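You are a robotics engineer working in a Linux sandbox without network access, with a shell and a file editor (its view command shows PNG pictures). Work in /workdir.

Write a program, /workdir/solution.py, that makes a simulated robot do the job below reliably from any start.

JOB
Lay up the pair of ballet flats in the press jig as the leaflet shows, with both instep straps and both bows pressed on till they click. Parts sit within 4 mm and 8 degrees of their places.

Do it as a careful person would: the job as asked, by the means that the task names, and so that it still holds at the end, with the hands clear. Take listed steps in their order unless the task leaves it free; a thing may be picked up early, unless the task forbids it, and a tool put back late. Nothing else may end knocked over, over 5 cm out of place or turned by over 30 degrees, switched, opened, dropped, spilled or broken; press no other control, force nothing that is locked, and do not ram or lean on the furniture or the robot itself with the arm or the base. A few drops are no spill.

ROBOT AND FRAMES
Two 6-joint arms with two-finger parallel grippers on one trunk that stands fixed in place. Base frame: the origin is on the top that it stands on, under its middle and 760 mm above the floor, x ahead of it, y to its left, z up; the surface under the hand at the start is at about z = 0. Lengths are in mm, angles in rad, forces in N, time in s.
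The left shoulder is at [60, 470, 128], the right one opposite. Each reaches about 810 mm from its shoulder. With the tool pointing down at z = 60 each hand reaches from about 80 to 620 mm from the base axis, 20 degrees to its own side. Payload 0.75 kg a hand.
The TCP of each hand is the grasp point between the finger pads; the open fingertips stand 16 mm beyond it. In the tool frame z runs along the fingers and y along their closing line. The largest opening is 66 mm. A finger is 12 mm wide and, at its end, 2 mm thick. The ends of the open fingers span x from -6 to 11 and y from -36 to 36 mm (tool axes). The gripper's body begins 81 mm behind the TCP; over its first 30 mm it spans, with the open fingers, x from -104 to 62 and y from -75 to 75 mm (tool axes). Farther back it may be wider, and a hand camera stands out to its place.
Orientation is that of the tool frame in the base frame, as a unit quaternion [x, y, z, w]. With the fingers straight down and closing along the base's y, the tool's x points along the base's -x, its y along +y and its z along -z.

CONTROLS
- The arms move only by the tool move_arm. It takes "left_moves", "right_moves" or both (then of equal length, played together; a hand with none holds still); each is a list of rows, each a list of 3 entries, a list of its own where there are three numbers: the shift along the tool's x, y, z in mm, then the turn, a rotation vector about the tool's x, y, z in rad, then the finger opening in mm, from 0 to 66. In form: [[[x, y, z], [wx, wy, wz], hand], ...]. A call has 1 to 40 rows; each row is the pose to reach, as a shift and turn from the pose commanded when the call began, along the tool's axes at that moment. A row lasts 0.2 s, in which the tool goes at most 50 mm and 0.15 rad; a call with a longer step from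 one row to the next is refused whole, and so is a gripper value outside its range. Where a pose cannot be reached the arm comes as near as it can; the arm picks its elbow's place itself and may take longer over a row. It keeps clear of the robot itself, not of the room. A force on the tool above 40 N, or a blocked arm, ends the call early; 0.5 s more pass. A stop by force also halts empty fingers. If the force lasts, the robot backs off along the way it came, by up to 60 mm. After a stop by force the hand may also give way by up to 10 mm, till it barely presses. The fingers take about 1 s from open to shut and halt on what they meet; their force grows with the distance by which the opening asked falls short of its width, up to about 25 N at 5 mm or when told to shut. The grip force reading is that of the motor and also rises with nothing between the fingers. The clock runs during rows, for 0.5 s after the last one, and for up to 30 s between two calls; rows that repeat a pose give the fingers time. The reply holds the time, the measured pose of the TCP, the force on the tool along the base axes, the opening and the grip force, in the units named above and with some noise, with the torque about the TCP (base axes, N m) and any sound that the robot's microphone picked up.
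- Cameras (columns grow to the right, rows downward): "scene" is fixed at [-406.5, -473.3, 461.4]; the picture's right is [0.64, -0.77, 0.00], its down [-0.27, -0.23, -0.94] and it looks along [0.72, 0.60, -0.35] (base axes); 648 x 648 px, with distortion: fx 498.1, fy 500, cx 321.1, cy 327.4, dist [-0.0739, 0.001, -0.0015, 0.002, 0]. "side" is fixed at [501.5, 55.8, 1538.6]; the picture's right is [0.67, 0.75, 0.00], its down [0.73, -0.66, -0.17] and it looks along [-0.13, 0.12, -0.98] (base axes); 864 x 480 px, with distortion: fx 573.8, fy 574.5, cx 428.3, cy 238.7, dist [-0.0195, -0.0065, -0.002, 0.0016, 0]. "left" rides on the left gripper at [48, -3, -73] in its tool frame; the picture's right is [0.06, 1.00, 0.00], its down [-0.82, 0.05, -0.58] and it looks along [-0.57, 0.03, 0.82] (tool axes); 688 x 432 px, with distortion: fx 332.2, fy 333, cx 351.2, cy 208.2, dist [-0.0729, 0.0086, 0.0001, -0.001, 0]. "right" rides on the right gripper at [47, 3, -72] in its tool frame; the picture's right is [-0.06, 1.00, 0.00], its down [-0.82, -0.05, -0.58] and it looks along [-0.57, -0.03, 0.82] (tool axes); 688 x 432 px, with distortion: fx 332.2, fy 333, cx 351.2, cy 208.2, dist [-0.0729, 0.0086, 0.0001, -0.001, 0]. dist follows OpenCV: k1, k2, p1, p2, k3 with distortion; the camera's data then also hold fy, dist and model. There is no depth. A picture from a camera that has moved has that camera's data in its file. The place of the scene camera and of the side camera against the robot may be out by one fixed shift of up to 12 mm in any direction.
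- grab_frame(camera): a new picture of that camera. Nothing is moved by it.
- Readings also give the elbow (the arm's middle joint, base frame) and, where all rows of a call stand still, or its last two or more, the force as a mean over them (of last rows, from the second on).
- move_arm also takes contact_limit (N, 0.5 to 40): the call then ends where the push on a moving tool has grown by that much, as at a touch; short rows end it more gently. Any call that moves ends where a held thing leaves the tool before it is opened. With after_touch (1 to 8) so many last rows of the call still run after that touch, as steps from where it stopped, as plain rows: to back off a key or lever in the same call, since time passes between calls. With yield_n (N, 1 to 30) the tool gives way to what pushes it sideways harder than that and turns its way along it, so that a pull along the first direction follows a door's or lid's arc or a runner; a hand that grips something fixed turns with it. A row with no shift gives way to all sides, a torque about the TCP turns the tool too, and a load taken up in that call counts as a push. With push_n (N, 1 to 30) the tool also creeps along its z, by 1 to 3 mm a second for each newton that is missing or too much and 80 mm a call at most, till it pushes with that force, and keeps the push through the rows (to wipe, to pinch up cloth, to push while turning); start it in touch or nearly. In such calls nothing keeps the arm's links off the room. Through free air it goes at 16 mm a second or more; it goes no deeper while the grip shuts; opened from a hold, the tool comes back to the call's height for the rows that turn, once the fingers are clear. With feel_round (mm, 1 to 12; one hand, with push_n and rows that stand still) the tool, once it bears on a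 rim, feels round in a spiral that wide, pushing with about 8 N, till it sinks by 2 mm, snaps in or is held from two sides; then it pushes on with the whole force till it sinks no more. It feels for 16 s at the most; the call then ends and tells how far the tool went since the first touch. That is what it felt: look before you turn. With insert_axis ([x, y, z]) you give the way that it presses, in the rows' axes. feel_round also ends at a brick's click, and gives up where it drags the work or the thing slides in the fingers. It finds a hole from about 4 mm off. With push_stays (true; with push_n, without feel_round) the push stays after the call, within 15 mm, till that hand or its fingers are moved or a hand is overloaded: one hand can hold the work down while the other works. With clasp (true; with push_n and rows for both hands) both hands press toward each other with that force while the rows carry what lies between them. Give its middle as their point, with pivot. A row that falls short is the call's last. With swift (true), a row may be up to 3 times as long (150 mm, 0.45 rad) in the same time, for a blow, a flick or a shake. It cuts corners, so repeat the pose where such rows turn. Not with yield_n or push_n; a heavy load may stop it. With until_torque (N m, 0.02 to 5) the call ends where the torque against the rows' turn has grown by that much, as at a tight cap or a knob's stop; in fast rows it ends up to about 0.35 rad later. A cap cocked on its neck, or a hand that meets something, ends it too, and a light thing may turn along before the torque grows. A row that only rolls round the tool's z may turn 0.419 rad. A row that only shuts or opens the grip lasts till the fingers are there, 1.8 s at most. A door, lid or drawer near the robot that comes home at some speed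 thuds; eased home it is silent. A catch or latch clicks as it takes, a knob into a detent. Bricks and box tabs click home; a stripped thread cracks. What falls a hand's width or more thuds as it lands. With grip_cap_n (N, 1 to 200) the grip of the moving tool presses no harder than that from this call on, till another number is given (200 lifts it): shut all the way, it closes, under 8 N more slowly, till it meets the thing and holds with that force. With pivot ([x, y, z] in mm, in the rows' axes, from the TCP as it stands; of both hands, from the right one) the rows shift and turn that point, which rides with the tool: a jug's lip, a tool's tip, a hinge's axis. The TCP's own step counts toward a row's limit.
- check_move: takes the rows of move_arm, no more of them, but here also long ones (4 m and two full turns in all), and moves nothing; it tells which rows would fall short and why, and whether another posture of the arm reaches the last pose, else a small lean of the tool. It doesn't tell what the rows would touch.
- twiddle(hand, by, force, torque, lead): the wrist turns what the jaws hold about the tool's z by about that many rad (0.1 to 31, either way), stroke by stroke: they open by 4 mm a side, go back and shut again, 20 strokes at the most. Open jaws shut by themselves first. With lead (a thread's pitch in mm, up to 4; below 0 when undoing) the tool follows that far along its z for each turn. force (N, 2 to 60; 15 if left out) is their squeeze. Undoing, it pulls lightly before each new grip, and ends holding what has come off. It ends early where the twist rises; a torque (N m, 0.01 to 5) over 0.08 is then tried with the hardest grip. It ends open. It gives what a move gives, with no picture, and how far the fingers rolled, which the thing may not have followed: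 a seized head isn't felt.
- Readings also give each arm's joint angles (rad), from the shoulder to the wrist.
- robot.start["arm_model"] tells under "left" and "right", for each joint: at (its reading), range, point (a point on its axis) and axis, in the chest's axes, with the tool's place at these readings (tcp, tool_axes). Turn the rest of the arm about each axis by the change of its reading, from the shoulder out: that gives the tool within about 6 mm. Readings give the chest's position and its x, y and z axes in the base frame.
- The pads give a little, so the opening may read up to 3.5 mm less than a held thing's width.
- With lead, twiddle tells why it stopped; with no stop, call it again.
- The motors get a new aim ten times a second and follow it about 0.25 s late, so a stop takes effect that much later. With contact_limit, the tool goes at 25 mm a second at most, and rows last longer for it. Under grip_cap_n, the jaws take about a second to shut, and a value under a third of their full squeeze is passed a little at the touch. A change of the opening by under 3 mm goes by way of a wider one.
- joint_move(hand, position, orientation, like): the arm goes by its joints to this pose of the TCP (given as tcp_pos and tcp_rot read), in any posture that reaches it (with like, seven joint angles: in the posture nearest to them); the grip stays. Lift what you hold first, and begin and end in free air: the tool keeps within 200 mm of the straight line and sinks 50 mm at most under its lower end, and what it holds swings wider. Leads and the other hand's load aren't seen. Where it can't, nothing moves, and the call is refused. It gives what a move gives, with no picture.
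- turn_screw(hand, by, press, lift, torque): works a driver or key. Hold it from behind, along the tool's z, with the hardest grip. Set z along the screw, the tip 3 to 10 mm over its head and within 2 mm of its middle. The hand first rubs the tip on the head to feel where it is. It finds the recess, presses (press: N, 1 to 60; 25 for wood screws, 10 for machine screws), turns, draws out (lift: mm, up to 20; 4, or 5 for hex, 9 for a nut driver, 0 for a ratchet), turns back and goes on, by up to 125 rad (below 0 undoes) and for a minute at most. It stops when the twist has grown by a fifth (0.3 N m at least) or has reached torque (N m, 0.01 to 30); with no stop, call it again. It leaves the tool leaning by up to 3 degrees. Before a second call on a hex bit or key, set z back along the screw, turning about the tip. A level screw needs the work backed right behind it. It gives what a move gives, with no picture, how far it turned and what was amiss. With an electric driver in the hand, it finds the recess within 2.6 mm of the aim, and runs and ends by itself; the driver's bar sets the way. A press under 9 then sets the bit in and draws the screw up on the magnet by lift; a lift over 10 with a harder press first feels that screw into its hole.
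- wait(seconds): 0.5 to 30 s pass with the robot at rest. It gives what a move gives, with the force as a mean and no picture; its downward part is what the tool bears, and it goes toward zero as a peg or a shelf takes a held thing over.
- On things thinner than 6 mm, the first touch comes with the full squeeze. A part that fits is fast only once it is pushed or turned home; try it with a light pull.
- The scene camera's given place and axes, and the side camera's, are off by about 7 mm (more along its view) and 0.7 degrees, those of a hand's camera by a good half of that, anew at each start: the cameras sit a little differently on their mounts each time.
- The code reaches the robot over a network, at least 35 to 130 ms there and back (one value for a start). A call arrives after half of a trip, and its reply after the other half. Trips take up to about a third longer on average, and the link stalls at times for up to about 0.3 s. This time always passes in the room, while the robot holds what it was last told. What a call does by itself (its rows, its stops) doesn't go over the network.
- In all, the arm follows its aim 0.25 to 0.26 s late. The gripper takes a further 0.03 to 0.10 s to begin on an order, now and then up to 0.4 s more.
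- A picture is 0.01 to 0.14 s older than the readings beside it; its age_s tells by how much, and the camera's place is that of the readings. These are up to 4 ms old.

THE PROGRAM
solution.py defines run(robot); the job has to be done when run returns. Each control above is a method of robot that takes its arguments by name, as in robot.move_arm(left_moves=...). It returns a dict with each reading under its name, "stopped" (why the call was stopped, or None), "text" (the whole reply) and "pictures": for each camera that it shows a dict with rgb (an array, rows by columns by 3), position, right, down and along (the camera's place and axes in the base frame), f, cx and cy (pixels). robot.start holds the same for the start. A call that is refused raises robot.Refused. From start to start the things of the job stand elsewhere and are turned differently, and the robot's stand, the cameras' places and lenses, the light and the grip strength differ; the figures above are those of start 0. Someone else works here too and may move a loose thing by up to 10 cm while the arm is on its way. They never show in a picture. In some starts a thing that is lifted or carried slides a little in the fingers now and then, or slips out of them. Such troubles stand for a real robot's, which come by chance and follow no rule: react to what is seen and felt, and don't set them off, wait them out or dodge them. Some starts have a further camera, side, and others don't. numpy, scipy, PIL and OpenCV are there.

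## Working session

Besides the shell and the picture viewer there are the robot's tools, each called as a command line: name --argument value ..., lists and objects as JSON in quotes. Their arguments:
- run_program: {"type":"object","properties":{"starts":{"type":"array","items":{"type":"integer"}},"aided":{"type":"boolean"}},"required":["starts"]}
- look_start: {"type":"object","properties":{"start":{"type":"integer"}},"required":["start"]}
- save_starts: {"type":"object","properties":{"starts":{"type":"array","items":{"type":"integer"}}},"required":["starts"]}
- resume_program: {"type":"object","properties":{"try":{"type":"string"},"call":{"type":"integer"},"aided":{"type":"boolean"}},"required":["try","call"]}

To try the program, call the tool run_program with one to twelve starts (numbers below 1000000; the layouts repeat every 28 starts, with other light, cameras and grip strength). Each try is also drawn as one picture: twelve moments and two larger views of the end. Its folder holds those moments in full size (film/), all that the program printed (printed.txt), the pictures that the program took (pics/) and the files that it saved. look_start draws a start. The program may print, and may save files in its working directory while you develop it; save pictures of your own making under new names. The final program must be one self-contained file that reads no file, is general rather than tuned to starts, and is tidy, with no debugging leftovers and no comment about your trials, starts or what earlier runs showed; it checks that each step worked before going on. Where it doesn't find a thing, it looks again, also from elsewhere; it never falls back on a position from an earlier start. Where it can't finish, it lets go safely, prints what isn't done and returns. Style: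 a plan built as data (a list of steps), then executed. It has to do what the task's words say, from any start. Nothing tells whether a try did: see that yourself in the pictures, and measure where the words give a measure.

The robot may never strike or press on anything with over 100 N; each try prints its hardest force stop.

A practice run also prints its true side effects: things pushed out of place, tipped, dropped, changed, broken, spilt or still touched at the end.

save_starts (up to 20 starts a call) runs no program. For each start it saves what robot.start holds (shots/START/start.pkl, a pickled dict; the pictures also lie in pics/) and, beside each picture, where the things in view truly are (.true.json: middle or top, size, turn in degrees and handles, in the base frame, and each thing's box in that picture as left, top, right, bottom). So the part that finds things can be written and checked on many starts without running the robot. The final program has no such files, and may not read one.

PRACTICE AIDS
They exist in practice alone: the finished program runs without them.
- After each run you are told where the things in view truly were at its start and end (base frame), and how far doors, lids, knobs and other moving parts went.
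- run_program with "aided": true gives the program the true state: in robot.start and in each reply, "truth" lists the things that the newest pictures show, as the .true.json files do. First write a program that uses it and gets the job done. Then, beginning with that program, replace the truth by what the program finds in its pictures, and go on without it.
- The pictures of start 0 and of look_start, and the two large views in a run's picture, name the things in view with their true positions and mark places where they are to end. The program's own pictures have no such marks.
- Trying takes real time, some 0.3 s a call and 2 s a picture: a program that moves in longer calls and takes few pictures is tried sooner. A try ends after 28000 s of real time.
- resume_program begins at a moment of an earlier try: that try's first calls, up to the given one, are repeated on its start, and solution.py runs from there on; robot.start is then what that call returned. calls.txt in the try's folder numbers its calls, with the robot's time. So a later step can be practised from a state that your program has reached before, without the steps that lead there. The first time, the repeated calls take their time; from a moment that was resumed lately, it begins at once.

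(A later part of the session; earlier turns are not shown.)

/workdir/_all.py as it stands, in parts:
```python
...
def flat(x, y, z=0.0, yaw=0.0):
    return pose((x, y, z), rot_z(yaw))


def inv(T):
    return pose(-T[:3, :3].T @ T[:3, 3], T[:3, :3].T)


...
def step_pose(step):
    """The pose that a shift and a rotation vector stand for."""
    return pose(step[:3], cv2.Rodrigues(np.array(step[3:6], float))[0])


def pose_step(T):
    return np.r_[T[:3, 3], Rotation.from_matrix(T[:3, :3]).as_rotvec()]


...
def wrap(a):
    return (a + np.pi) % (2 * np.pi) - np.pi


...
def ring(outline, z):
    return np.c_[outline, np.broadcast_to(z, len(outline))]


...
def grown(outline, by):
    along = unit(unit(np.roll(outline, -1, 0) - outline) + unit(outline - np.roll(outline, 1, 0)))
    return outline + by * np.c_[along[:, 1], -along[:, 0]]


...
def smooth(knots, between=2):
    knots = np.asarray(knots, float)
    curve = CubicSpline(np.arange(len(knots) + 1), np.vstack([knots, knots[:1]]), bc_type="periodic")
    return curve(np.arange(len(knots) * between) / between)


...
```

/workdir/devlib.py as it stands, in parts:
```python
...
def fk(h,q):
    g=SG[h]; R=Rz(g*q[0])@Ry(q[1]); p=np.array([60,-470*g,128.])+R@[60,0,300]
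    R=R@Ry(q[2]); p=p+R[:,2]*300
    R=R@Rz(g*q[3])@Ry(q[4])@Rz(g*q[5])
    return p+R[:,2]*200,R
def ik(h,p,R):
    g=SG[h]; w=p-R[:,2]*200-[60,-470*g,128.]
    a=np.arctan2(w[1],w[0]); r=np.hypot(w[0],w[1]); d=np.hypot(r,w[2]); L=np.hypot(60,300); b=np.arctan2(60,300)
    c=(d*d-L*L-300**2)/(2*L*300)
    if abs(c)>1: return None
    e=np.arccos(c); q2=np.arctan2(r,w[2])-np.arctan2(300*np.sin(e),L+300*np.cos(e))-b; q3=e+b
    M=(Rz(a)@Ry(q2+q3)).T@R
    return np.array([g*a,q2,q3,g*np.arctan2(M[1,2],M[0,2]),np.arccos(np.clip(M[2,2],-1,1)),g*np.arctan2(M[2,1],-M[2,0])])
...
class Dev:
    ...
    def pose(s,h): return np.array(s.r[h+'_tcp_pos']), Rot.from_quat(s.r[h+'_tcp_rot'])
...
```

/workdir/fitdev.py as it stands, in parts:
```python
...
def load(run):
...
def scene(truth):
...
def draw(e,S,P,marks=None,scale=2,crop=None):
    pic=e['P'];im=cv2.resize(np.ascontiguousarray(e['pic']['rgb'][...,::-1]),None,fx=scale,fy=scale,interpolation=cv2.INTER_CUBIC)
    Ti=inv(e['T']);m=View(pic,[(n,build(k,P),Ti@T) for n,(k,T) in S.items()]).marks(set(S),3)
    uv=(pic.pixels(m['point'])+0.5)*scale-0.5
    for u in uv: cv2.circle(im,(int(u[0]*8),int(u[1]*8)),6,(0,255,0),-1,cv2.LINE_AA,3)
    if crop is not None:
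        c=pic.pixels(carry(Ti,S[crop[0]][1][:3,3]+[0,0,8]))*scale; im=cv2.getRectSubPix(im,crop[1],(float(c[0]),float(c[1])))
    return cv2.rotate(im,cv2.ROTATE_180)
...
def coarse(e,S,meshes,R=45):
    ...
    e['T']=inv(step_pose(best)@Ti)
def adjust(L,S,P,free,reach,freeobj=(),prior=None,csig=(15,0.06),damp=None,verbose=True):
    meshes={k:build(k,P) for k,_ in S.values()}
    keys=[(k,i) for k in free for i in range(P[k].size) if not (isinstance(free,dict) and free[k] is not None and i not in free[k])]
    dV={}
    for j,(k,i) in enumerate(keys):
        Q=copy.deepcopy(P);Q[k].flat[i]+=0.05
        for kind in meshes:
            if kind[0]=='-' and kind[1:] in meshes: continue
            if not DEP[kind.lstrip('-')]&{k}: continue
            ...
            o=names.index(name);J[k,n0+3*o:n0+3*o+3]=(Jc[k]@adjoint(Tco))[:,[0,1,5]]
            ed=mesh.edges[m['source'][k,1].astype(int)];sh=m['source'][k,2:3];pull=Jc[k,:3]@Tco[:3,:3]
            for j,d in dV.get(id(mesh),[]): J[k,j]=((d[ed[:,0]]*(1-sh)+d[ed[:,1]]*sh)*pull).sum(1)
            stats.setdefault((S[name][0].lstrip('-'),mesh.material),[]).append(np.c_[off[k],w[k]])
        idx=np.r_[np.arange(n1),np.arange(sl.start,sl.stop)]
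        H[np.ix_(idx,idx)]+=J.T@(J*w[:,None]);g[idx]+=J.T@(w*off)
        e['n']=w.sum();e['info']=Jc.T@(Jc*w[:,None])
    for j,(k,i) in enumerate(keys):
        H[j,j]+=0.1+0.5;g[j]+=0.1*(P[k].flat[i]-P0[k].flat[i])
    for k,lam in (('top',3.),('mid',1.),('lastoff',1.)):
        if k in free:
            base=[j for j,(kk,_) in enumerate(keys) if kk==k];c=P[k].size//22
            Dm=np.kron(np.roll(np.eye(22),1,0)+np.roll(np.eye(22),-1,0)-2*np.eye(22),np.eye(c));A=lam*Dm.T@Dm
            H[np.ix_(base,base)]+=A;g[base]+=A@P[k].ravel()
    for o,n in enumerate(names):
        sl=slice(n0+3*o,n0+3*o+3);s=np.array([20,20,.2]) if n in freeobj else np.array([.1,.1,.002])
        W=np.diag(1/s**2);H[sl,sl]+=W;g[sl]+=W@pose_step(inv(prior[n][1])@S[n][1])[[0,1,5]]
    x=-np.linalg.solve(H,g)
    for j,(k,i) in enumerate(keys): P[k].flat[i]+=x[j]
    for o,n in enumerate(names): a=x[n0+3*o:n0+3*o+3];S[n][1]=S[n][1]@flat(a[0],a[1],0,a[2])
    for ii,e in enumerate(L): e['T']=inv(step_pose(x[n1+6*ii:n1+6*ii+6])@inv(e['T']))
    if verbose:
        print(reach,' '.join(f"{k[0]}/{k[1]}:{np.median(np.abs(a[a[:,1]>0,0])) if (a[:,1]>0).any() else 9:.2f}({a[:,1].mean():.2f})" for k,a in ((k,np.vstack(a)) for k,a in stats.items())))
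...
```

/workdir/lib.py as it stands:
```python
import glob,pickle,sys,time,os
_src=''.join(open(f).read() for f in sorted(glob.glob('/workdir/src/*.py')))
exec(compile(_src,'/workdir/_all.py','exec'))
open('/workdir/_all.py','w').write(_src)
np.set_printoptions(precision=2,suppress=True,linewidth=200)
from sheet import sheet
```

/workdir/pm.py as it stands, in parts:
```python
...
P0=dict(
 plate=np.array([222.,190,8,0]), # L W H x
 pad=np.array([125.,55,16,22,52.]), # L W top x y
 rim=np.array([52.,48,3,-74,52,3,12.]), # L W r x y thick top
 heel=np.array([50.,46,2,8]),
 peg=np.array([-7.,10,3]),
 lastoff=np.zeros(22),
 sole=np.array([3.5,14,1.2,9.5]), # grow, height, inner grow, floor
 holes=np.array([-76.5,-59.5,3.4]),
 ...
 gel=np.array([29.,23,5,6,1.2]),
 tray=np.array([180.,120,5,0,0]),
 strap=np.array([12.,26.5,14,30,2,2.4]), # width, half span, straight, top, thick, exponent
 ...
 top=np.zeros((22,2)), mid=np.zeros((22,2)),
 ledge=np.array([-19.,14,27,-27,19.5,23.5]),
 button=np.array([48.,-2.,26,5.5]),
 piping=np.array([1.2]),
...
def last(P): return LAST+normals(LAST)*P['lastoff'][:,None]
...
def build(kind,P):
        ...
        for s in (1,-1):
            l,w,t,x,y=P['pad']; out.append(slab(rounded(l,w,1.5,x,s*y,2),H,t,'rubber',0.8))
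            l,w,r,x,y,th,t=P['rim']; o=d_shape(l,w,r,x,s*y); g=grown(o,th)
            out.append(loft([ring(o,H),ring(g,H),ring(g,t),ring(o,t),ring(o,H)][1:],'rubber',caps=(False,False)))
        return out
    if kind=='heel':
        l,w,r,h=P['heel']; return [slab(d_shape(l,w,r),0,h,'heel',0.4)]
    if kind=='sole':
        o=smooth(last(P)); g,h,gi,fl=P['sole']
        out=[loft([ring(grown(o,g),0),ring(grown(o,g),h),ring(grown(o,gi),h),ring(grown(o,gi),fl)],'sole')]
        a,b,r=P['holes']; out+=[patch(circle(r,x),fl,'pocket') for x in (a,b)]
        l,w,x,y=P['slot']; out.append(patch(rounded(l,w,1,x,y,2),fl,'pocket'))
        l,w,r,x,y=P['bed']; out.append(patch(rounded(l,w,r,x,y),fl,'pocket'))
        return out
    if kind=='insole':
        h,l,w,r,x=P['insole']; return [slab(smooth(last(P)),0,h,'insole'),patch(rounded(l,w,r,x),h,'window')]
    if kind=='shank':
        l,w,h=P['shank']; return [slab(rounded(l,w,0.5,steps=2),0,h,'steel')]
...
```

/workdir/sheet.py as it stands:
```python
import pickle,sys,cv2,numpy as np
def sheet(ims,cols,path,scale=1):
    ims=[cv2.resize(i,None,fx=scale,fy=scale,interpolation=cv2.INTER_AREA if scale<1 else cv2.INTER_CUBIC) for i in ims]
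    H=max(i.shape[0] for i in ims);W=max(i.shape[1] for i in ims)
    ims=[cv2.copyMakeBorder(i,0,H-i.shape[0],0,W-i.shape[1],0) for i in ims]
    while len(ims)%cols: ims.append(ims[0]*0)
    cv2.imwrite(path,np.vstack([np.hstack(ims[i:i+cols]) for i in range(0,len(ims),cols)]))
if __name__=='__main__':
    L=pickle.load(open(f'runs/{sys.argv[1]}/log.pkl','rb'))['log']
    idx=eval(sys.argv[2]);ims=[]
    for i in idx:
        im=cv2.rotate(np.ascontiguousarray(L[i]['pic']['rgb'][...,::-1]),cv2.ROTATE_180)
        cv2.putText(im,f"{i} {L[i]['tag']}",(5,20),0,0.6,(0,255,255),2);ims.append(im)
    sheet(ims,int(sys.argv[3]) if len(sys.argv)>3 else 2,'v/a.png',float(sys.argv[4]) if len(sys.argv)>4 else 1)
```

View /workdir/v/a.png

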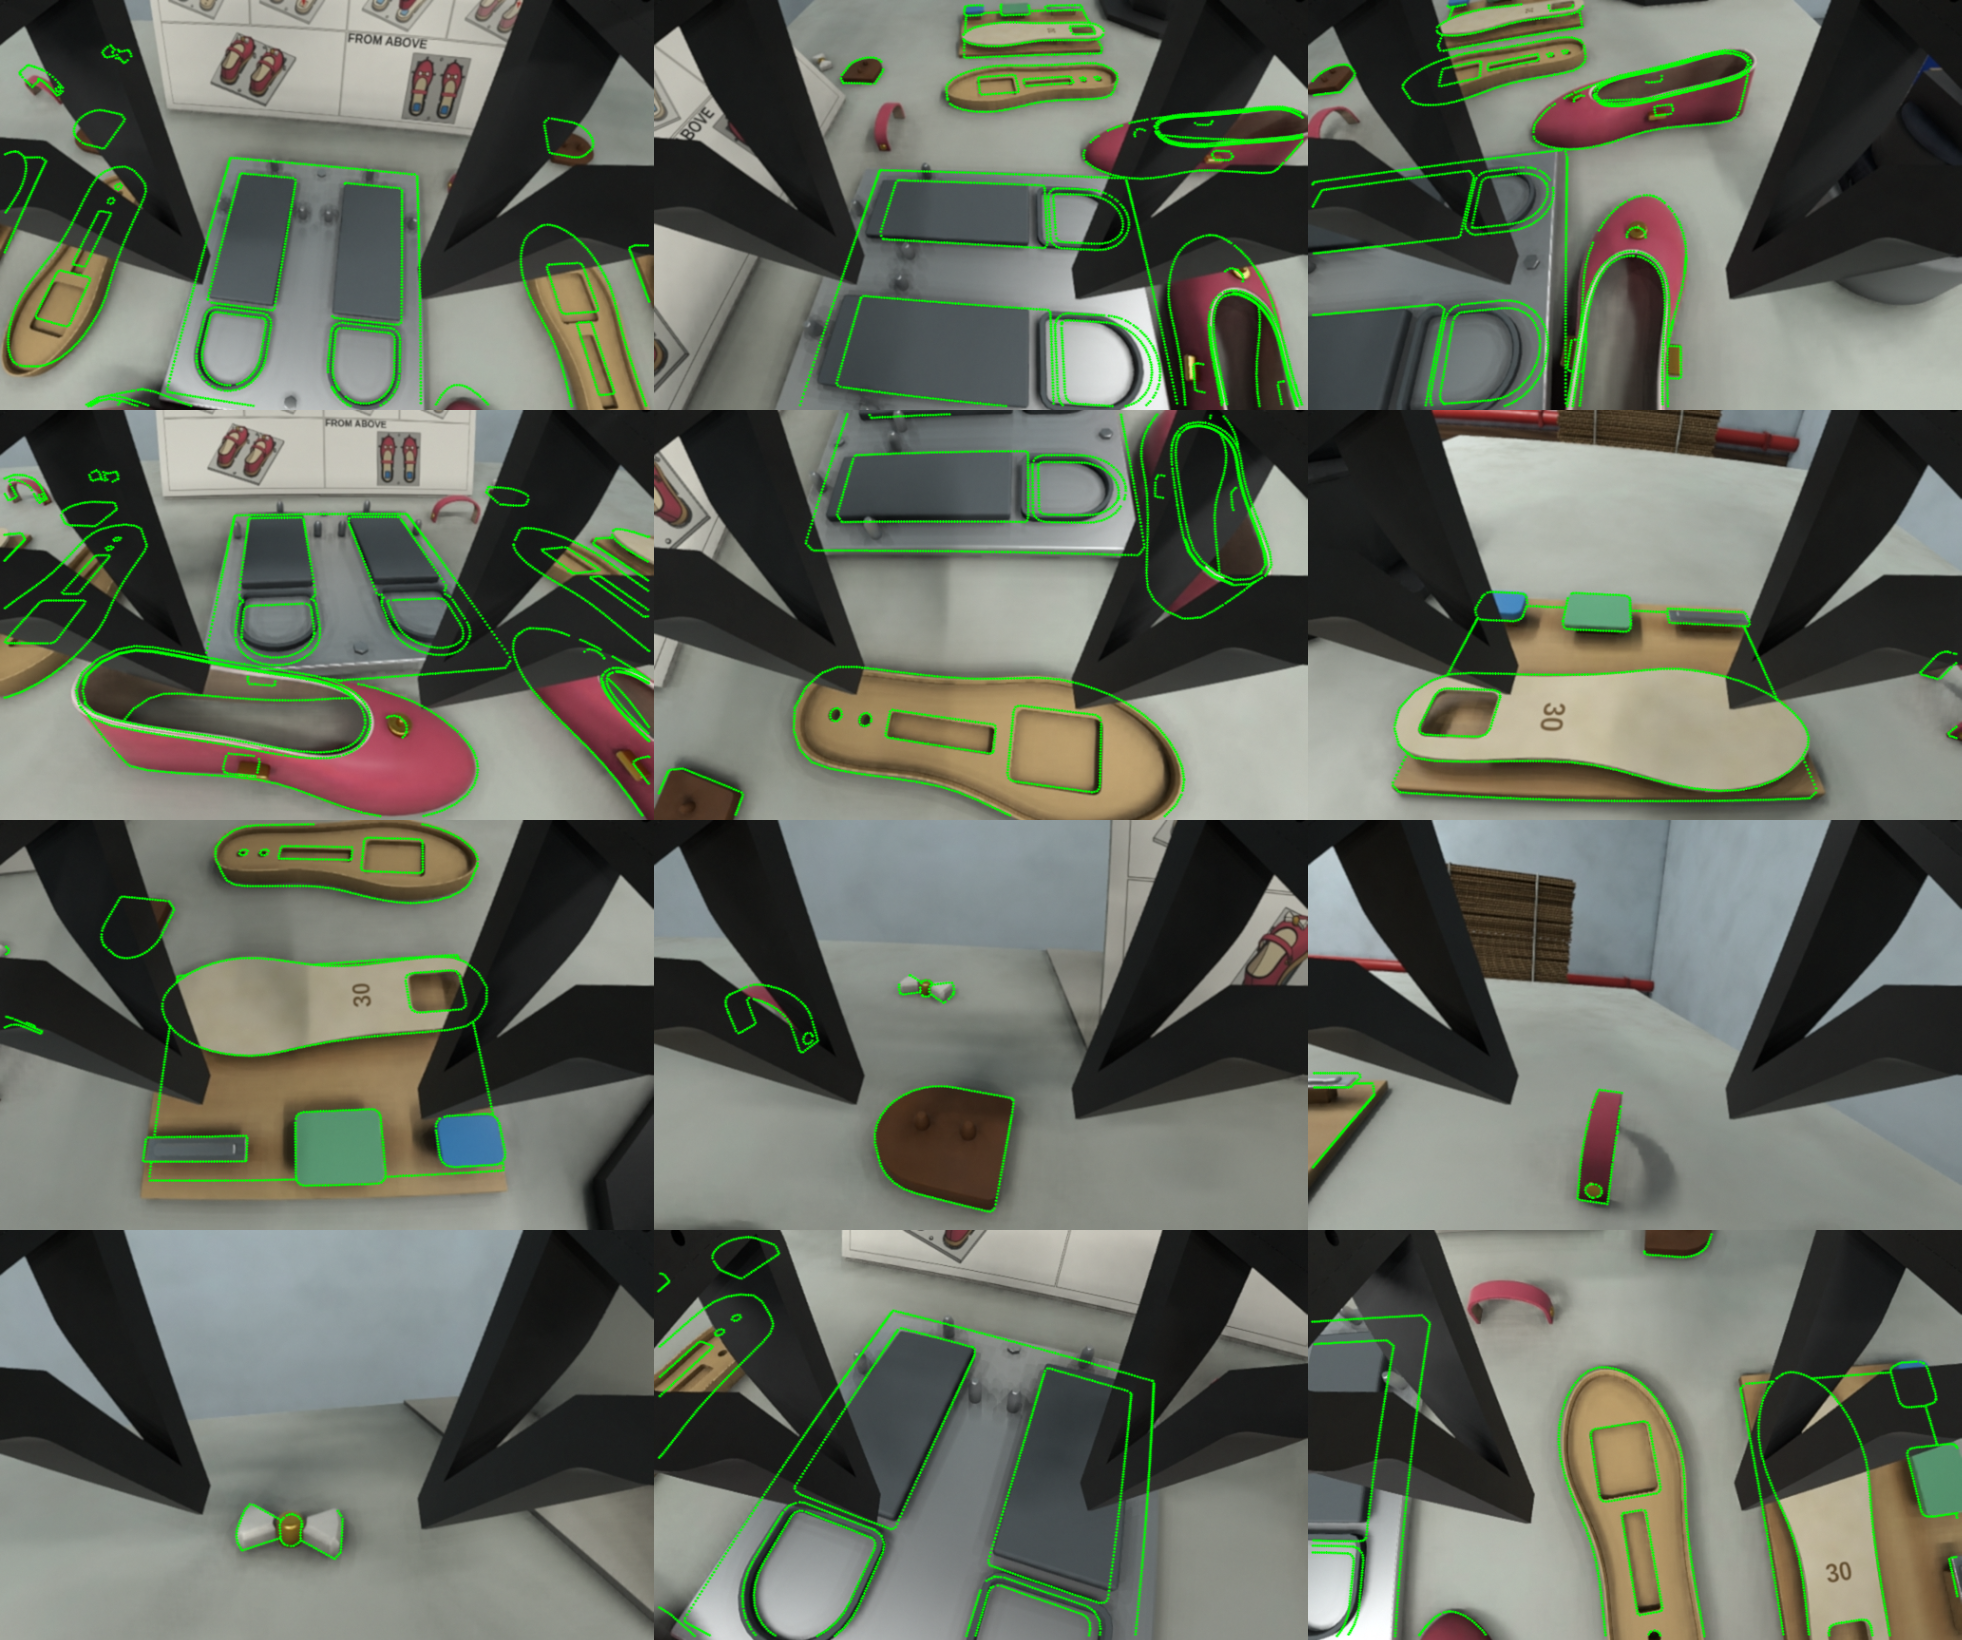

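```bash
cd /workdir; python3 - <<'EOF'
import re
s=open('pm.py').read()
s=s.replace("sole=np.array([3.5,14,1.2,9.5])","sole=np.array([3.5,14,1.2,9.5,3.0])").replace("g,h,gi,fl=P['sole']","g,h,gi,fl,gb=P['sole']").replace("[ring(grown(o,g),0),ring(grown(o,g),h)","[ring(grown(o,gb),0),ring(grown(o,g),2),ring(grown(o,g),h)")
s=s.replace("[-19.,14,27,-27,19.5,23.5]","[-13.,14,27.5,-27.5,17.5,21]").replace("[180.,120,5,0,0]","[180.,128,5,0,0]").replace("[48.,-2.,26,5.5]","[48.,-2.,28,5.5]")
open('pm.py','w').write(s)
EOF
cat > f1.py <<'EOF'
from fitdev import *
L=load('006_start27');S=scene(L[0]['truth']);P=copy.deepcopy(P0)
S['jig']=['jig',flat(320,0)]
S['tray0']=['tray',S['insole4'][1]@flat(0,35,-15)]
S['tray1']=['tray',S['-insole11'][1]@flat(0,-35,-15)]
meshes={k:build(k,P) for k,_ in S.values()}
t=time.time()
for e in L: coarse(e,S,meshes); coarse(e,S,meshes,25)
prior=copy.deepcopy(S)
for reach in (12,8,8): adjust(L,S,P,['plate','pad','rim','tray'],reach,['jig','tray0','tray1'],prior)
for e in L: coarse(e,S,{k:build(k,P) for k,_ in S.values()},25)
free={k:None for k in P if k!='peg'}
free['plate']=[0,1,2];free['tray']=[0,1,2]
for reach in (8,8,6,6,5,4,4,3,3): adjust(L,S,P,free,reach,list(S),prior)
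print(time.time()-t)
for k in P: print(k,P[k].ravel())
pickle.dump((S,P,[e['T'] for e in L],prior),open('fit1.pkl','wb'))
sheet([draw(L[i],S,P,scale=1) for i in (0,5,11,15,25,33,38,16,52,59,66,76)],3,'v/a.png',0.95)
EOF
python3 f1.py | tail -27
```

```text
plate [220.52 192.73  10.16  -1.47]
pad [121.57  54.28  17.09  24.64  50.65]
rim [ 50.32  46.69   3.94 -71.87  50.7    4.3   13.35]
heel [48.35 44.5   3.02  7.58]
peg [-7. 10.  3.]
lastoff [-0.7   0.94  1.48  1.36  1.61  1.41  1.2   0.19 -0.7  -1.37 -2.97 -3.83 -3.06 -1.62 -1.54 -2.32 -2.45 -2.27 -2.42 -3.4  -2.64 -1.67]
sole [ 3.58 12.17 -5.4   6.61  2.93]
holes [-75.03 -57.51   3.42]
slot [ 54.38  13.17 -16.51  -0.02]
bed [42.81 35.07  3.7  42.04  0.  ]
insole [  2.45  29.8   24.15   4.24 -63.81]
shank [52.83 11.22  0.64]
cushion [40.83 32.89  3.81  3.16  0.51]
gel [28.26 22.5   4.9   5.4   0.74]
tray [184.55 131.27   5.33   0.05  -0.01]
strap [11.46 26.64 10.47 28.75  2.37  2.03]
stud [3.41 5.2 ]
wing [ 5.42  3.4  15.41  7.99 17.59  5.48 -1.06  9.16  1.95  1.02]
knot [4.84 6.13 9.31]
top [ 3.99 -0.01  3.97 -0.17  3.26 -0.6   2.01 -1.22  1.09 -2.01  0.24 -2.04 -0.52 -1.79 -1.14 -2.   -1.35 -2.4  -1.26 -1.56 -1.49 -0.84 -3.08 -0.86 -2.41 -0.66 -1.75 -1.39 -1.76 -1.9  -2.45 -1.5  -2.72
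 -0.58 -2.27 -0.4  -0.91 -0.52  0.63 -0.14  2.41 -0.21  3.65 -0.12]
mid [-0.39  2.79 -0.9   3.73 -1.16  5.29 -1.5   6.88 -1.76  8.15 -1.27  8.11 -1.39  6.26 -1.16  3.93 -0.21  1.97  0.74  0.58  1.15 -0.2   0.94 -0.48  0.84 -0.36  0.28  0.08  0.19  0.8   0.46  1.76  0.6
  2.82  0.25  3.8   0.06  4.19 -0.04  4.05  0.01  3.55 -0.11  2.86]
ledge [-10.17  13.21  29.76 -25.49  15.21  17.91]
button [51.17 -1.53 30.71  5.18]
piping [1.02]
upscale [-0.63]
```

View /workdir/v/a.png

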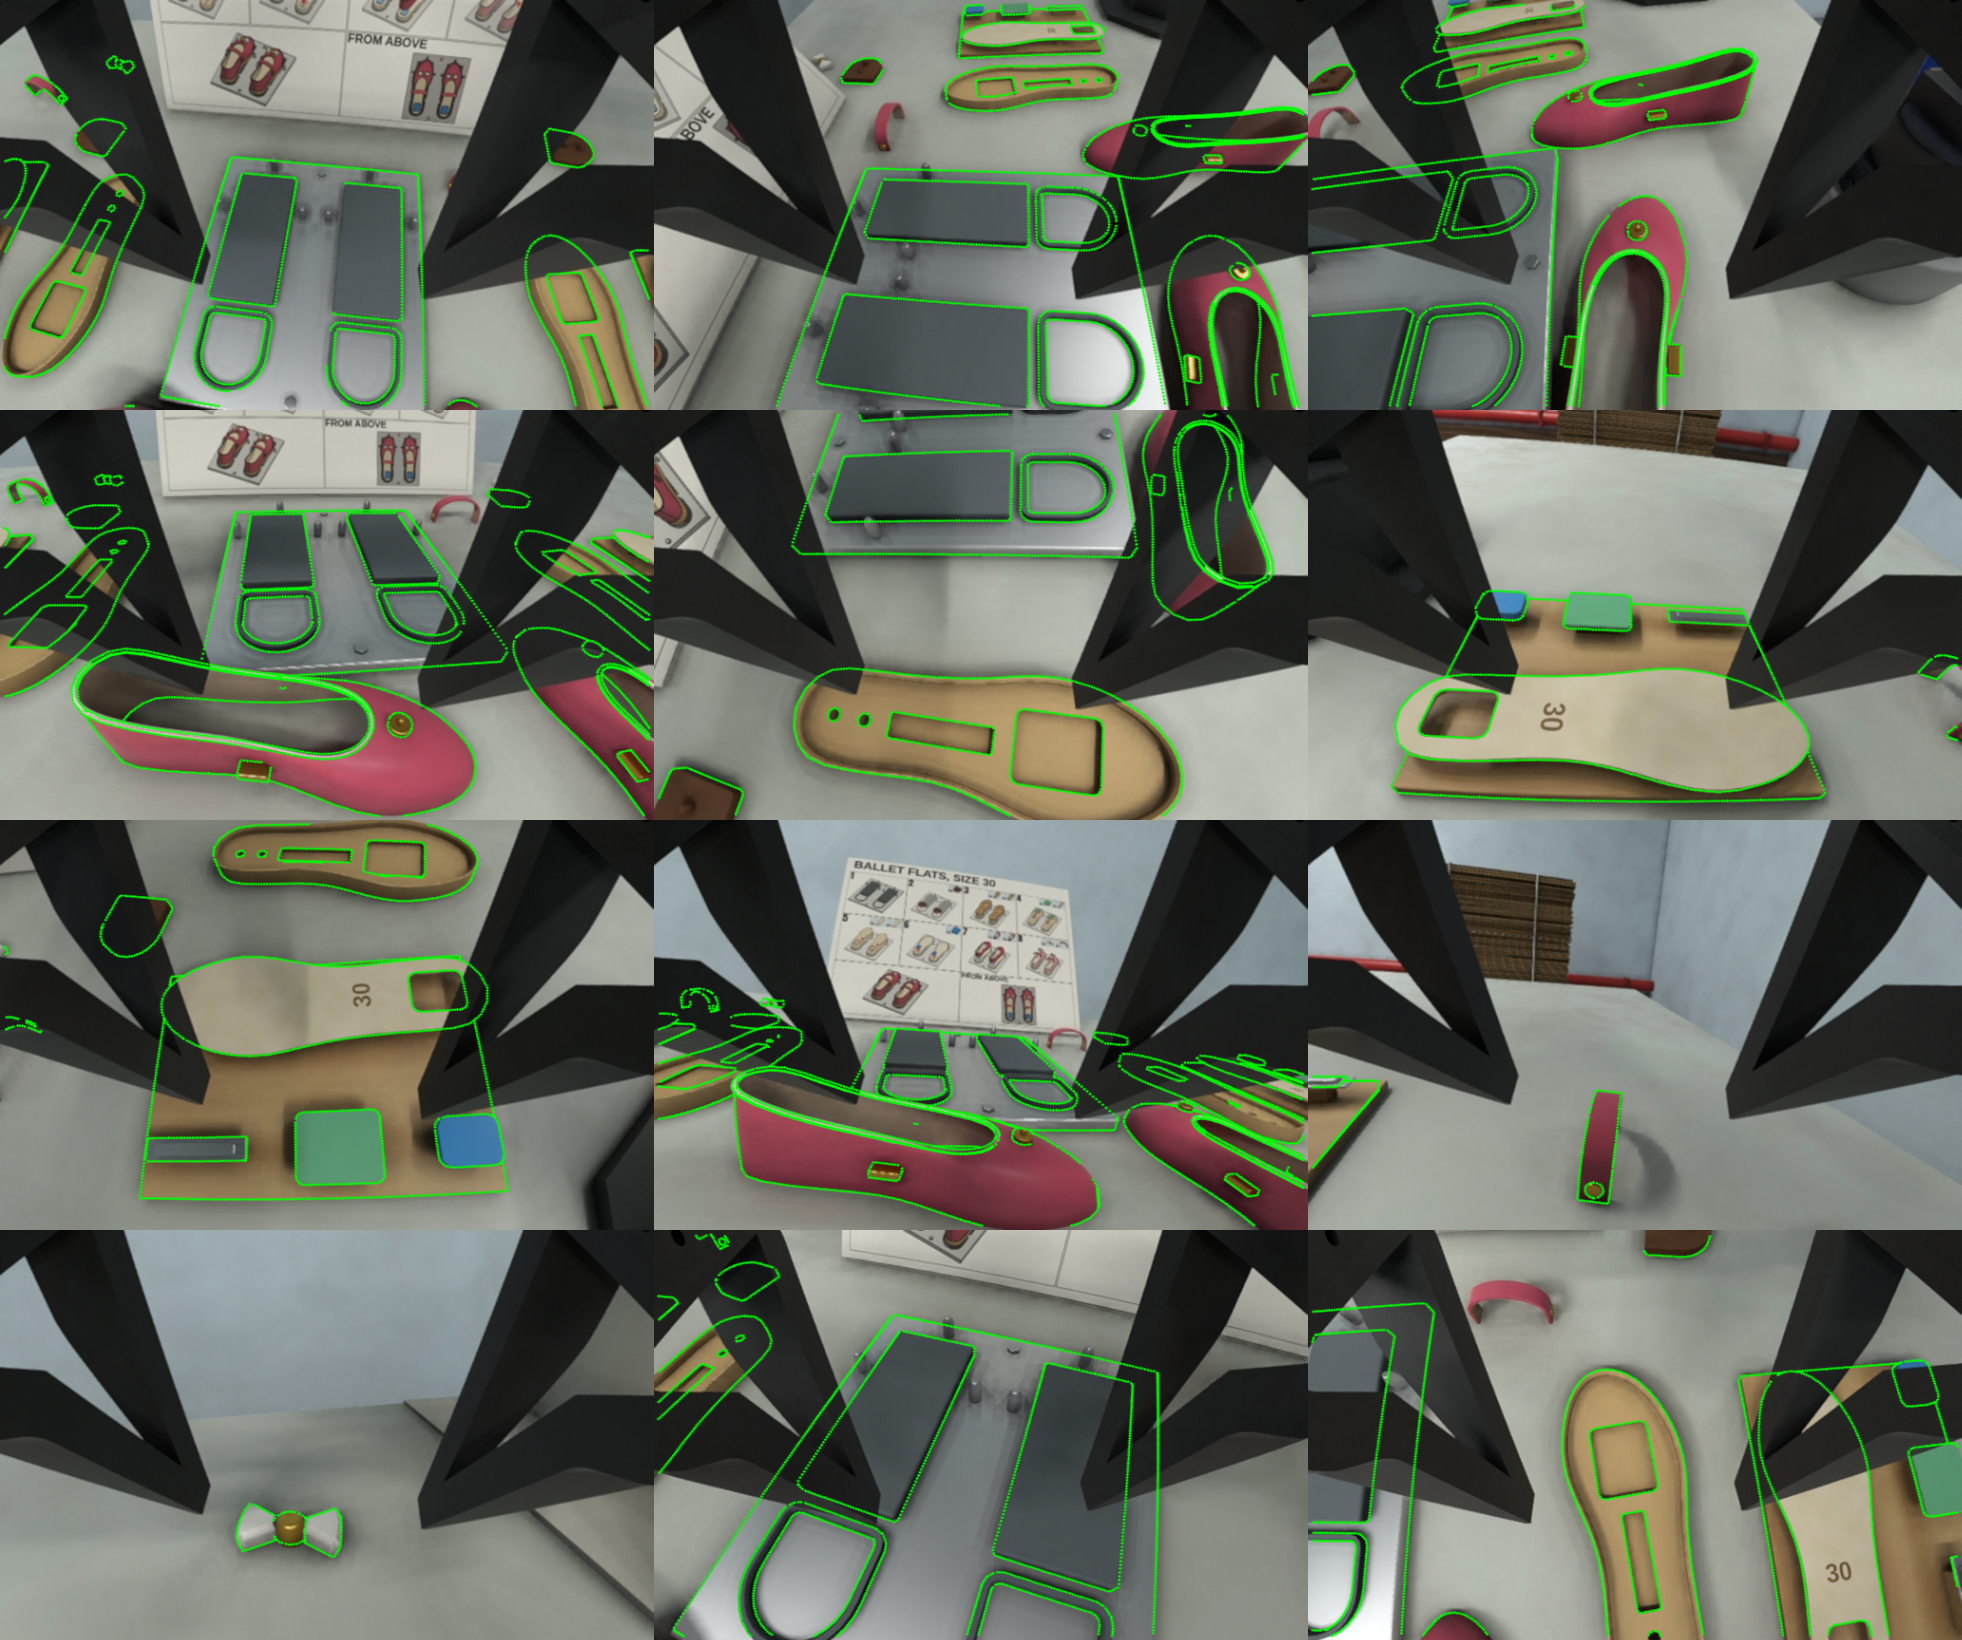

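```bash
cd /workdir; python3 - <<'EOF'
s=open('fitdev.py').read()
s=s.replace("s=np.array([20,20,.2]) if n in freeobj else np.array([.1,.1,.002])","s=np.array([20,20,.2]) if n in freeobj else np.array([.06,.3 if S[n][0].lstrip('-') in('sole','insole','upper') else .06,.001])")
s=s.replace("H[j,j]+=0.1+0.5;g[j]+=0.1*","H[j,j]+=0.1+0.3;g[j]+=0.1*").replace("csig=(15,0.06)","csig=(30,0.1)")
open('fitdev.py','w').write(s)
EOF
cat > f2.py <<'EOF'
from fitdev import *
L=load('006_start27');S,P,Ts,prior=pickle.load(open('fit1.pkl','rb'))
for e,T in zip(L,Ts): e['T']=T
P['sole'][2]=1.2
free={k:None for k in P if k!='peg'}
free['plate']=[0,1,2];free['tray']=[0,1,2];free['sole']=[0,1,3,4]
for reach in (8,6,5,4,4,3,3,3): adjust(L,S,P,free,reach,['jig','tray0','tray1'],prior,verbose=reach==3)
for k in P: print(k,P[k].ravel())
for n in S: print(n,pose_step(inv(prior[n][1])@S[n][1])[[0,1,5]]*[1,1,57.3],S[n][1][:2,3])
o=smooth(last(P),8);print(o.min(0),o.max(0))
pickle.dump((S,P,[e['T'] for e in L],prior),open('fit2.pkl','wb'))
pickle.dump([dict(h=e['cam'],T=e['T'],given=e['P'].given_pose,read=e['read'],info=e['info'],tag=e['tag']) for e in L],open('cal27.pkl','wb'))
EOF
python3 f2.py | tail -44
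```

```text
heel [49.62 45.56  2.92  7.72]
peg [-7. 10.  3.]
lastoff [-0.15  1.1   1.45  1.33  1.67  1.69  1.78  0.76 -0.28 -0.62 -0.15  0.71 -0.09 -0.64 -1.11 -1.42 -1.16 -0.89 -1.2  -2.31 -1.61 -0.8 ]
sole [ 3.67 12.38  1.2   6.63  3.2 ]
holes [-78.98 -61.01   3.51]
slot [ 55.75  13.49 -18.93  -0.29]
bed [43.92 35.97  3.79 41.11 -0.41]
insole [  2.68  30.54  24.72   4.34 -67.41]
shank [53.96 11.44  0.8 ]
cushion [41.85 33.61  3.87  3.36  0.48]
gel [28.89 23.11  4.98  5.73  0.9 ]
tray [189.39 134.74   5.09   0.05  -0.01]
strap [11.75 27.41 10.41 29.39  2.47  2.03]
stud [3.5  5.24]
wing [ 5.65  3.46 15.65  8.24 18.13  5.31 -1.2   9.25  2.12  0.98]
knot [5.   6.26 9.42]
top [ 3.51  0.44  3.28  0.37  2.53 -0.05  1.42 -0.69  0.67 -1.5   0.05 -1.64 -0.53 -1.43 -1.14 -1.62 -1.39 -2.07 -0.87 -1.49  0.94 -0.32  1.12  0.11  0.52 -0.03 -0.63 -1.26 -1.07 -1.68 -1.62 -1.18 -1.72
 -0.09 -1.11  0.06  0.06  0.01  1.3   0.39  2.59  0.35  3.46  0.35]
mid [ 0.09  2.7  -0.68  3.65 -1.46  5.33 -2.11  7.03 -2.43  8.3  -1.9   8.37 -1.89  6.61 -1.66  4.38 -0.99  2.44 -0.17  1.06  0.36  0.24  0.21 -0.13  0.24 -0.14 -0.06  0.22  0.18  0.94  0.6   1.98  0.56
  3.17  0.09  4.2  -0.17  4.43  0.04  4.11  0.25  3.36  0.38  2.66]
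ledge [-12.03  13.52  30.04 -26.62  15.44  18.34]
button [50.91 -2.24 31.36  5.32]
piping [1.03]
upscale [-0.35]
heel0 [0.11 0.08 0.08] [453.06 271.88]
sole1 [-0.05 -1.75  0.44] [299.03 211.75]
shank2 [-0.06  0.14  0.01] [364.92 423.13]
cushion3 [-0.1  -0.1   0.02] [291.91 416.89]
insole4 [-0.06 -1.9   0.19] [306.93 338.1 ]
gel5 [0.11 0.12 0.  ] [230.1  411.12]
upper6 [-0.05 -1.78 -0.02] [163.22  47.01]
heel7 [ 0.08 -0.05 -0.  ] [ 496.05 -280.92]
-sole8 [-0.12  1.16  0.22] [ 280.   -240.85]
shank9 [0.   0.09 0.03] [ 228.   -434.91]
cushion10 [ 0.01 -0.14  0.02] [ 301.02 -429.14]
-insole11 [-0.03  1.7   0.14] [ 276.99 -351.3 ]
gel12 [-0.03 -0.13  0.  ] [ 362.98 -424.13]
-upper13 [ 0.15  1.67 -0.01] [ 137.17 -139.33]
strap14 [-0.09  0.14 -0.06] [517.05 379.84]
bow15 [-0.03  0.03 -0.01] [580.98 301.04]
jig [ 1.82 -0.14  0.01] [321.82  -0.14]
tray0 [4.83 0.18 0.05] [308.57 375.46]
tray1 [ 4.99 -0.29  0.45] [ 284.58 -387.85]
[-95.71 -32.3 ] [95.02 31.25]
```

```bash
cd /workdir; cat > cal.py <<'EOF'
from lib import *
import devlib as dl
from scipy.optimize import least_squares
def tool(r,h): return pose(r[h+'_tcp_pos'],Rotation.from_quat(r[h+'_tcp_rot']).as_matrix())
def fkT(h,q): return pose(*dl.fk(h,q))
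if __name__=='__main__':
  C=pickle.load(open(sys.argv[1],'rb'))
  for h in('left','right'):
    E=[e for e in C if e['h']==h]
    M=[inv(tool(e['read'],h))@e['given'] for e in E]
    ms=np.array([pose_step(m) for m in M]);print('mount',np.median(ms,0).round(4).tolist(),ms.std(0))
    M=step_pose(np.median(ms,0))
    for i,e in enumerate(E):
        Tr=e['given']@inv(M);e['q']=dl.ik(h,Tr[:3,3],Tr[:3,:3]);Tt=e['T']@inv(M)
        e['qt']=dl.ik(h,Tt[:3,3],Tt[:3,:3])
        sd=np.sqrt(np.diag(np.linalg.inv(e['info'])))
        if i%2==0 and sd[:3].max()<0.8: print(e['tag'][:6].ljust(6),'q',e['q'].round(1),'tcp err',(Tt[:3,3]-Tr[:3,3]).round(1),np.degrees(pose_step(inv(Tr)@Tt)[3:]).round(1),'dq',None if e['qt'] is None else (wrap(e['qt']-e['q'])*1000).round())
EOF
python3 cal.py cal27.pkl
```

```text
mount [48.365, -2.801, -72.4036, -0.4905, -0.4608, 1.46] [0.5 0.6 0.2 0.  0.  0. ]
jig    q [1.1 0.8 0.5 0.2 2.  1.2] tcp err [ 1.7 -9.3 -1.2] [ 0.9 -3.  -3.1] dq [ 20.  25. -49. -44. -14.  60.]
jig    q [ 1.2  0.6  1.2 -0.2  1.3  1.3] tcp err [  0.4 -11.    4.2] [ 1.6 -3.2 -1.5] dq [ 23.   5. -16. -48. -27.  59.]
jig    q [ 1.1  0.3  1.5 -0.1  1.2  0.4] tcp err [ -1.6 -13.9   2.8] [-1.2 -3.3 -1.2] dq [ 35.  11. -18. -53. -33.  76.]
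jig    q [ 0.9  0.4  1.6  0.2  1.  -0.7] tcp err [ -5.9 -11.6   2.7] [-2.8 -0.3 -0.7] dq [ 43.  -3.  -3. -54. -34.  83.]
jig    q [ 0.9  0.6  1.1  0.2  1.5 -1.5] tcp err [-8.6 -8.5 -0.3] [-2.1  2.3 -1.9] dq [ 41. -23.  36. -45. -52.  76.]
upper  q [ 1.4  0.5  1.1 -0.1  1.7 -0.4] tcp err [ -7.4 -14.6  -1.2] [-3.4 -1.2 -2.6] dq [ 39.  23. -37. -41. -20.  74.]
upper  q [ 1.1 -0.   2.2  0.7  0.6 -1.2] tcp err [-8.5 -7.4  4.1] [-1.9  0.4 -0. ] dq [ 59. -10.  -8. -90. -42. 133.]
upper  q [1.2 0.4 1.4 0.2 1.5 1. ] tcp err [ 2.2 -9.4 -2.6] [ 0.3 -3.3 -1.9] dq [ 22.  11. -17. -44. -32.  60.]
upper  q [ 1.8  0.3  1.8 -0.8  1.2  2. ] tcp err [-10.1 -15.4   8.5] [ 3.6 -1.4 -1.3] dq [ 26.   5. -27. -39. -16.  44.]
upper  q [1.3 0.2 1.7 0.1 1.1 2.6] tcp err [-2.2 -1.9  1. ] [ 2.9  1.  -0.9] dq [ 26. -19.  26. -47. -46.  63.]
upper  q [ 1.3  0.3  1.6 -0.   1.3 -0.4] tcp err [ -7.2 -14.1   1.5] [-3.2 -1.  -1.4] dq [ 44.  15. -26. -46. -24.  81.]
upper  q [ 1.2  0.4  1.5  0.1  1.4 -2.1] tcp err [-8.8 -4.1  0.4] [-0.4  3.  -1.5] dq [ 40. -18.  22. -41. -40.  73.]
sole   q [ 0.6  0.1  2.   0.3  1.1 -1.8] tcp err [-6.3 -4.7  0.2] [-1.1  2.7 -0.8] dq [ 47. -25.  23. -45. -38.  80.]
sole   q [ 0.7  0.   2.1  0.2  0.9 -0.9] tcp err [-3.7 -9.7  2.2] [-2.7  0.3 -0.5] dq [ 53. -10.   4. -52. -33.  94.]
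sole   q [0.7 0.3 1.6 0.2 1.5 0.6] tcp err [ 5.8 -2.9 -3.1] [-0.5 -2.9 -1.9] dq [ 15.   0.  -1. -34. -37.  49.]
sole   q [ 0.8  0.1  1.9 -0.   1.1  1.9] tcp err [ 3.3 -1.   2. ] [ 2.8 -1.4 -0.9] dq [ 17. -17.  15. -44. -36.  52.]
insole q [ 0.2 -0.2  2.3  0.3  1.1  1.7] tcp err [-0.2  8.  -2. ] [ 2.4 -2.  -0.6] dq [  4. -27.  28. -46. -38.  38.]
insole q [0.4 0.1 1.9 0.1 1.5 0.3] tcp err [ 6.  -0.7 -3.6] [-1.9 -2.8 -1.9] dq [ 23.   1.   1. -43. -37.  57.]
insole q [ 0.7 -0.   2.1 -0.2  1.3 -0.8] tcp err [-1.1 -9.4  0.1] [-3.8 -0.3 -1.4] dq [ 51. -16.  20. -39. -42.  87.]
small  q [ 0.5 -0.2  2.3 -0.2  1.2 -1. ] tcp err [ 0.  -8.2  0.3] [-3.3  0.7 -1.1] dq [ 56. -15.  18. -40. -30.  89.]
small  q [-0.6  0.   2.4  0.7  1.3 -2.5] tcp err [-12.5  -0.2  -3. ] [ 1.5  3.2 -1.7] dq [ 12. -42.  32. -52. -24.  57.]
small  q [ 0.4 -0.6  2.7 -0.3  0.7  0.6] tcp err [ 4.5 -5.   7.8] [ 0.5 -2.7 -0.2] dq [ 37. -20.  -4. -46. -12.  68.]
small  q [ 0.8  0.1  2.1 -0.5  1.4  2.5] tcp err [ 3.7 -2.2  4.1] [ 4.1  0.4 -1.8] dq [ 25. -28.  21. -43. -27.  56.]
heel   q [ 0.6  0.2  1.9 -0.3  0.7  0.8] tcp err [  2.6 -10.2   6. ] [ 0.7 -3.   0.2] dq [ 28.  -9.   4. -54. -33.  65.]
heel   q [ 0.1  0.4  1.9  0.9  1.  -2. ] tcp err [-9.6 -3.1 -2.3] [-0.3  2.8 -1.1] dq [ 29. -33.  38. -39. -45.  58.]
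strap  q [0.1 0.5 1.4 0.2 1.3 1.4] tcp err [ 3.3  7.8 -2.1] [-0.1 -0.7 -2.7] dq [-12.  10. -11. -13.   2.  39.]
strap  q [ 0.5  0.6  1.4 -0.7  1.4  2.1] tcp err [ 3.  -3.8  5.2] [ 4.9 -2.6 -1.3] dq [ 27. -28.  55. -80. -56.  77.]
strap  q [ 0.2  0.1  2.2  0.3  0.3 -0.3] tcp err [-0.3 -7.7  7.8] [-0.4 -2.1  0.4] dq [ 27. -22.  14. -52. -34.  66.]
strap  q [-0.1  0.6  1.3  0.6  1.5 -2.1] tcp err [-9.8 -4.2 -5.2] [-0.9  2.4 -0.9] dq [ 16. -51.  92. -20. -78.   6.]
mount [48.1515, 2.481, -73.5203, -0.4709, -0.4973, 1.5744] [0.4 0.5 0.2 0.  0.  0. ]
jig    q [1.1 0.8 0.5 0.2 1.9 1.1] tcp err [ 6.2 -2.4  4.3] [ 0.1  1.9 -2.7] dq [ -23.   63. -130.   36.   86.  -44.]
jig    q [ 1.2  0.6  1.2 -0.2  1.3  1.3] tcp err [ 4.3 -3.6  1.6] [ 0.6  1.8 -1.6] dq [-21.   7. -20.  28.  30. -56.]
jig    q [ 1.1  0.3  1.5 -0.1  1.2  0.4] tcp err [ 1.2 -2.5  1.8] [-1.3  1.6 -1.3] dq [-19.   3. -14.  37.  27. -55.]
jig    q [ 0.9  0.4  1.6  0.2  1.  -0.7] tcp err [-0.3 -3.   3.8] [-2.4 -0.4 -0.8] dq [-20.  -0. -11.  44.  37. -55.]
rupper q [1.2 0.1 1.8 0.2 1.4 1.1] tcp err [ 4.7 -1.2  4.4] [-0.1  2.1 -1.5] dq [-30.   9. -19.  28.  33. -57.]
rupper q [ 1.3 -0.   2.  -0.   1.2 -0.2] tcp err [-1.3 -3.1  3.4] [-2.5  0.7 -1.1] dq [-22.  -1. -10.  42.  34. -57.]
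rsole  q [ 0.9  0.1  1.9 -0.2  1.3 -0.6] tcp err [-2.3 -0.8  2.8] [-3.2 -0.1 -1.6] dq [-21.   9. -22.  43.  40. -59.]
rsole  q [ 1.1 -0.1  2.3 -0.4  0.9  1.3] tcp err [ 2.4 -5.   2.5] [ 0.6  1.7 -0.8] dq [-32.  -5. -12.  41.  23. -74.]
rinsol q [ 0.1 -0.3  2.3  0.3  1.2  1.6] tcp err [ 4.6 -0.8  3.8] [ 1.1  1.2 -1.2] dq [-24.  24. -30.  21.  31. -50.]
rinsol q [ 0.6 -0.6  2.6 -0.3  0.9  0.8] tcp err [ 0.4 -1.   1.5] [-0.4  1.8 -0.9] dq [-37.   9. -18.  46.  18. -80.]
```

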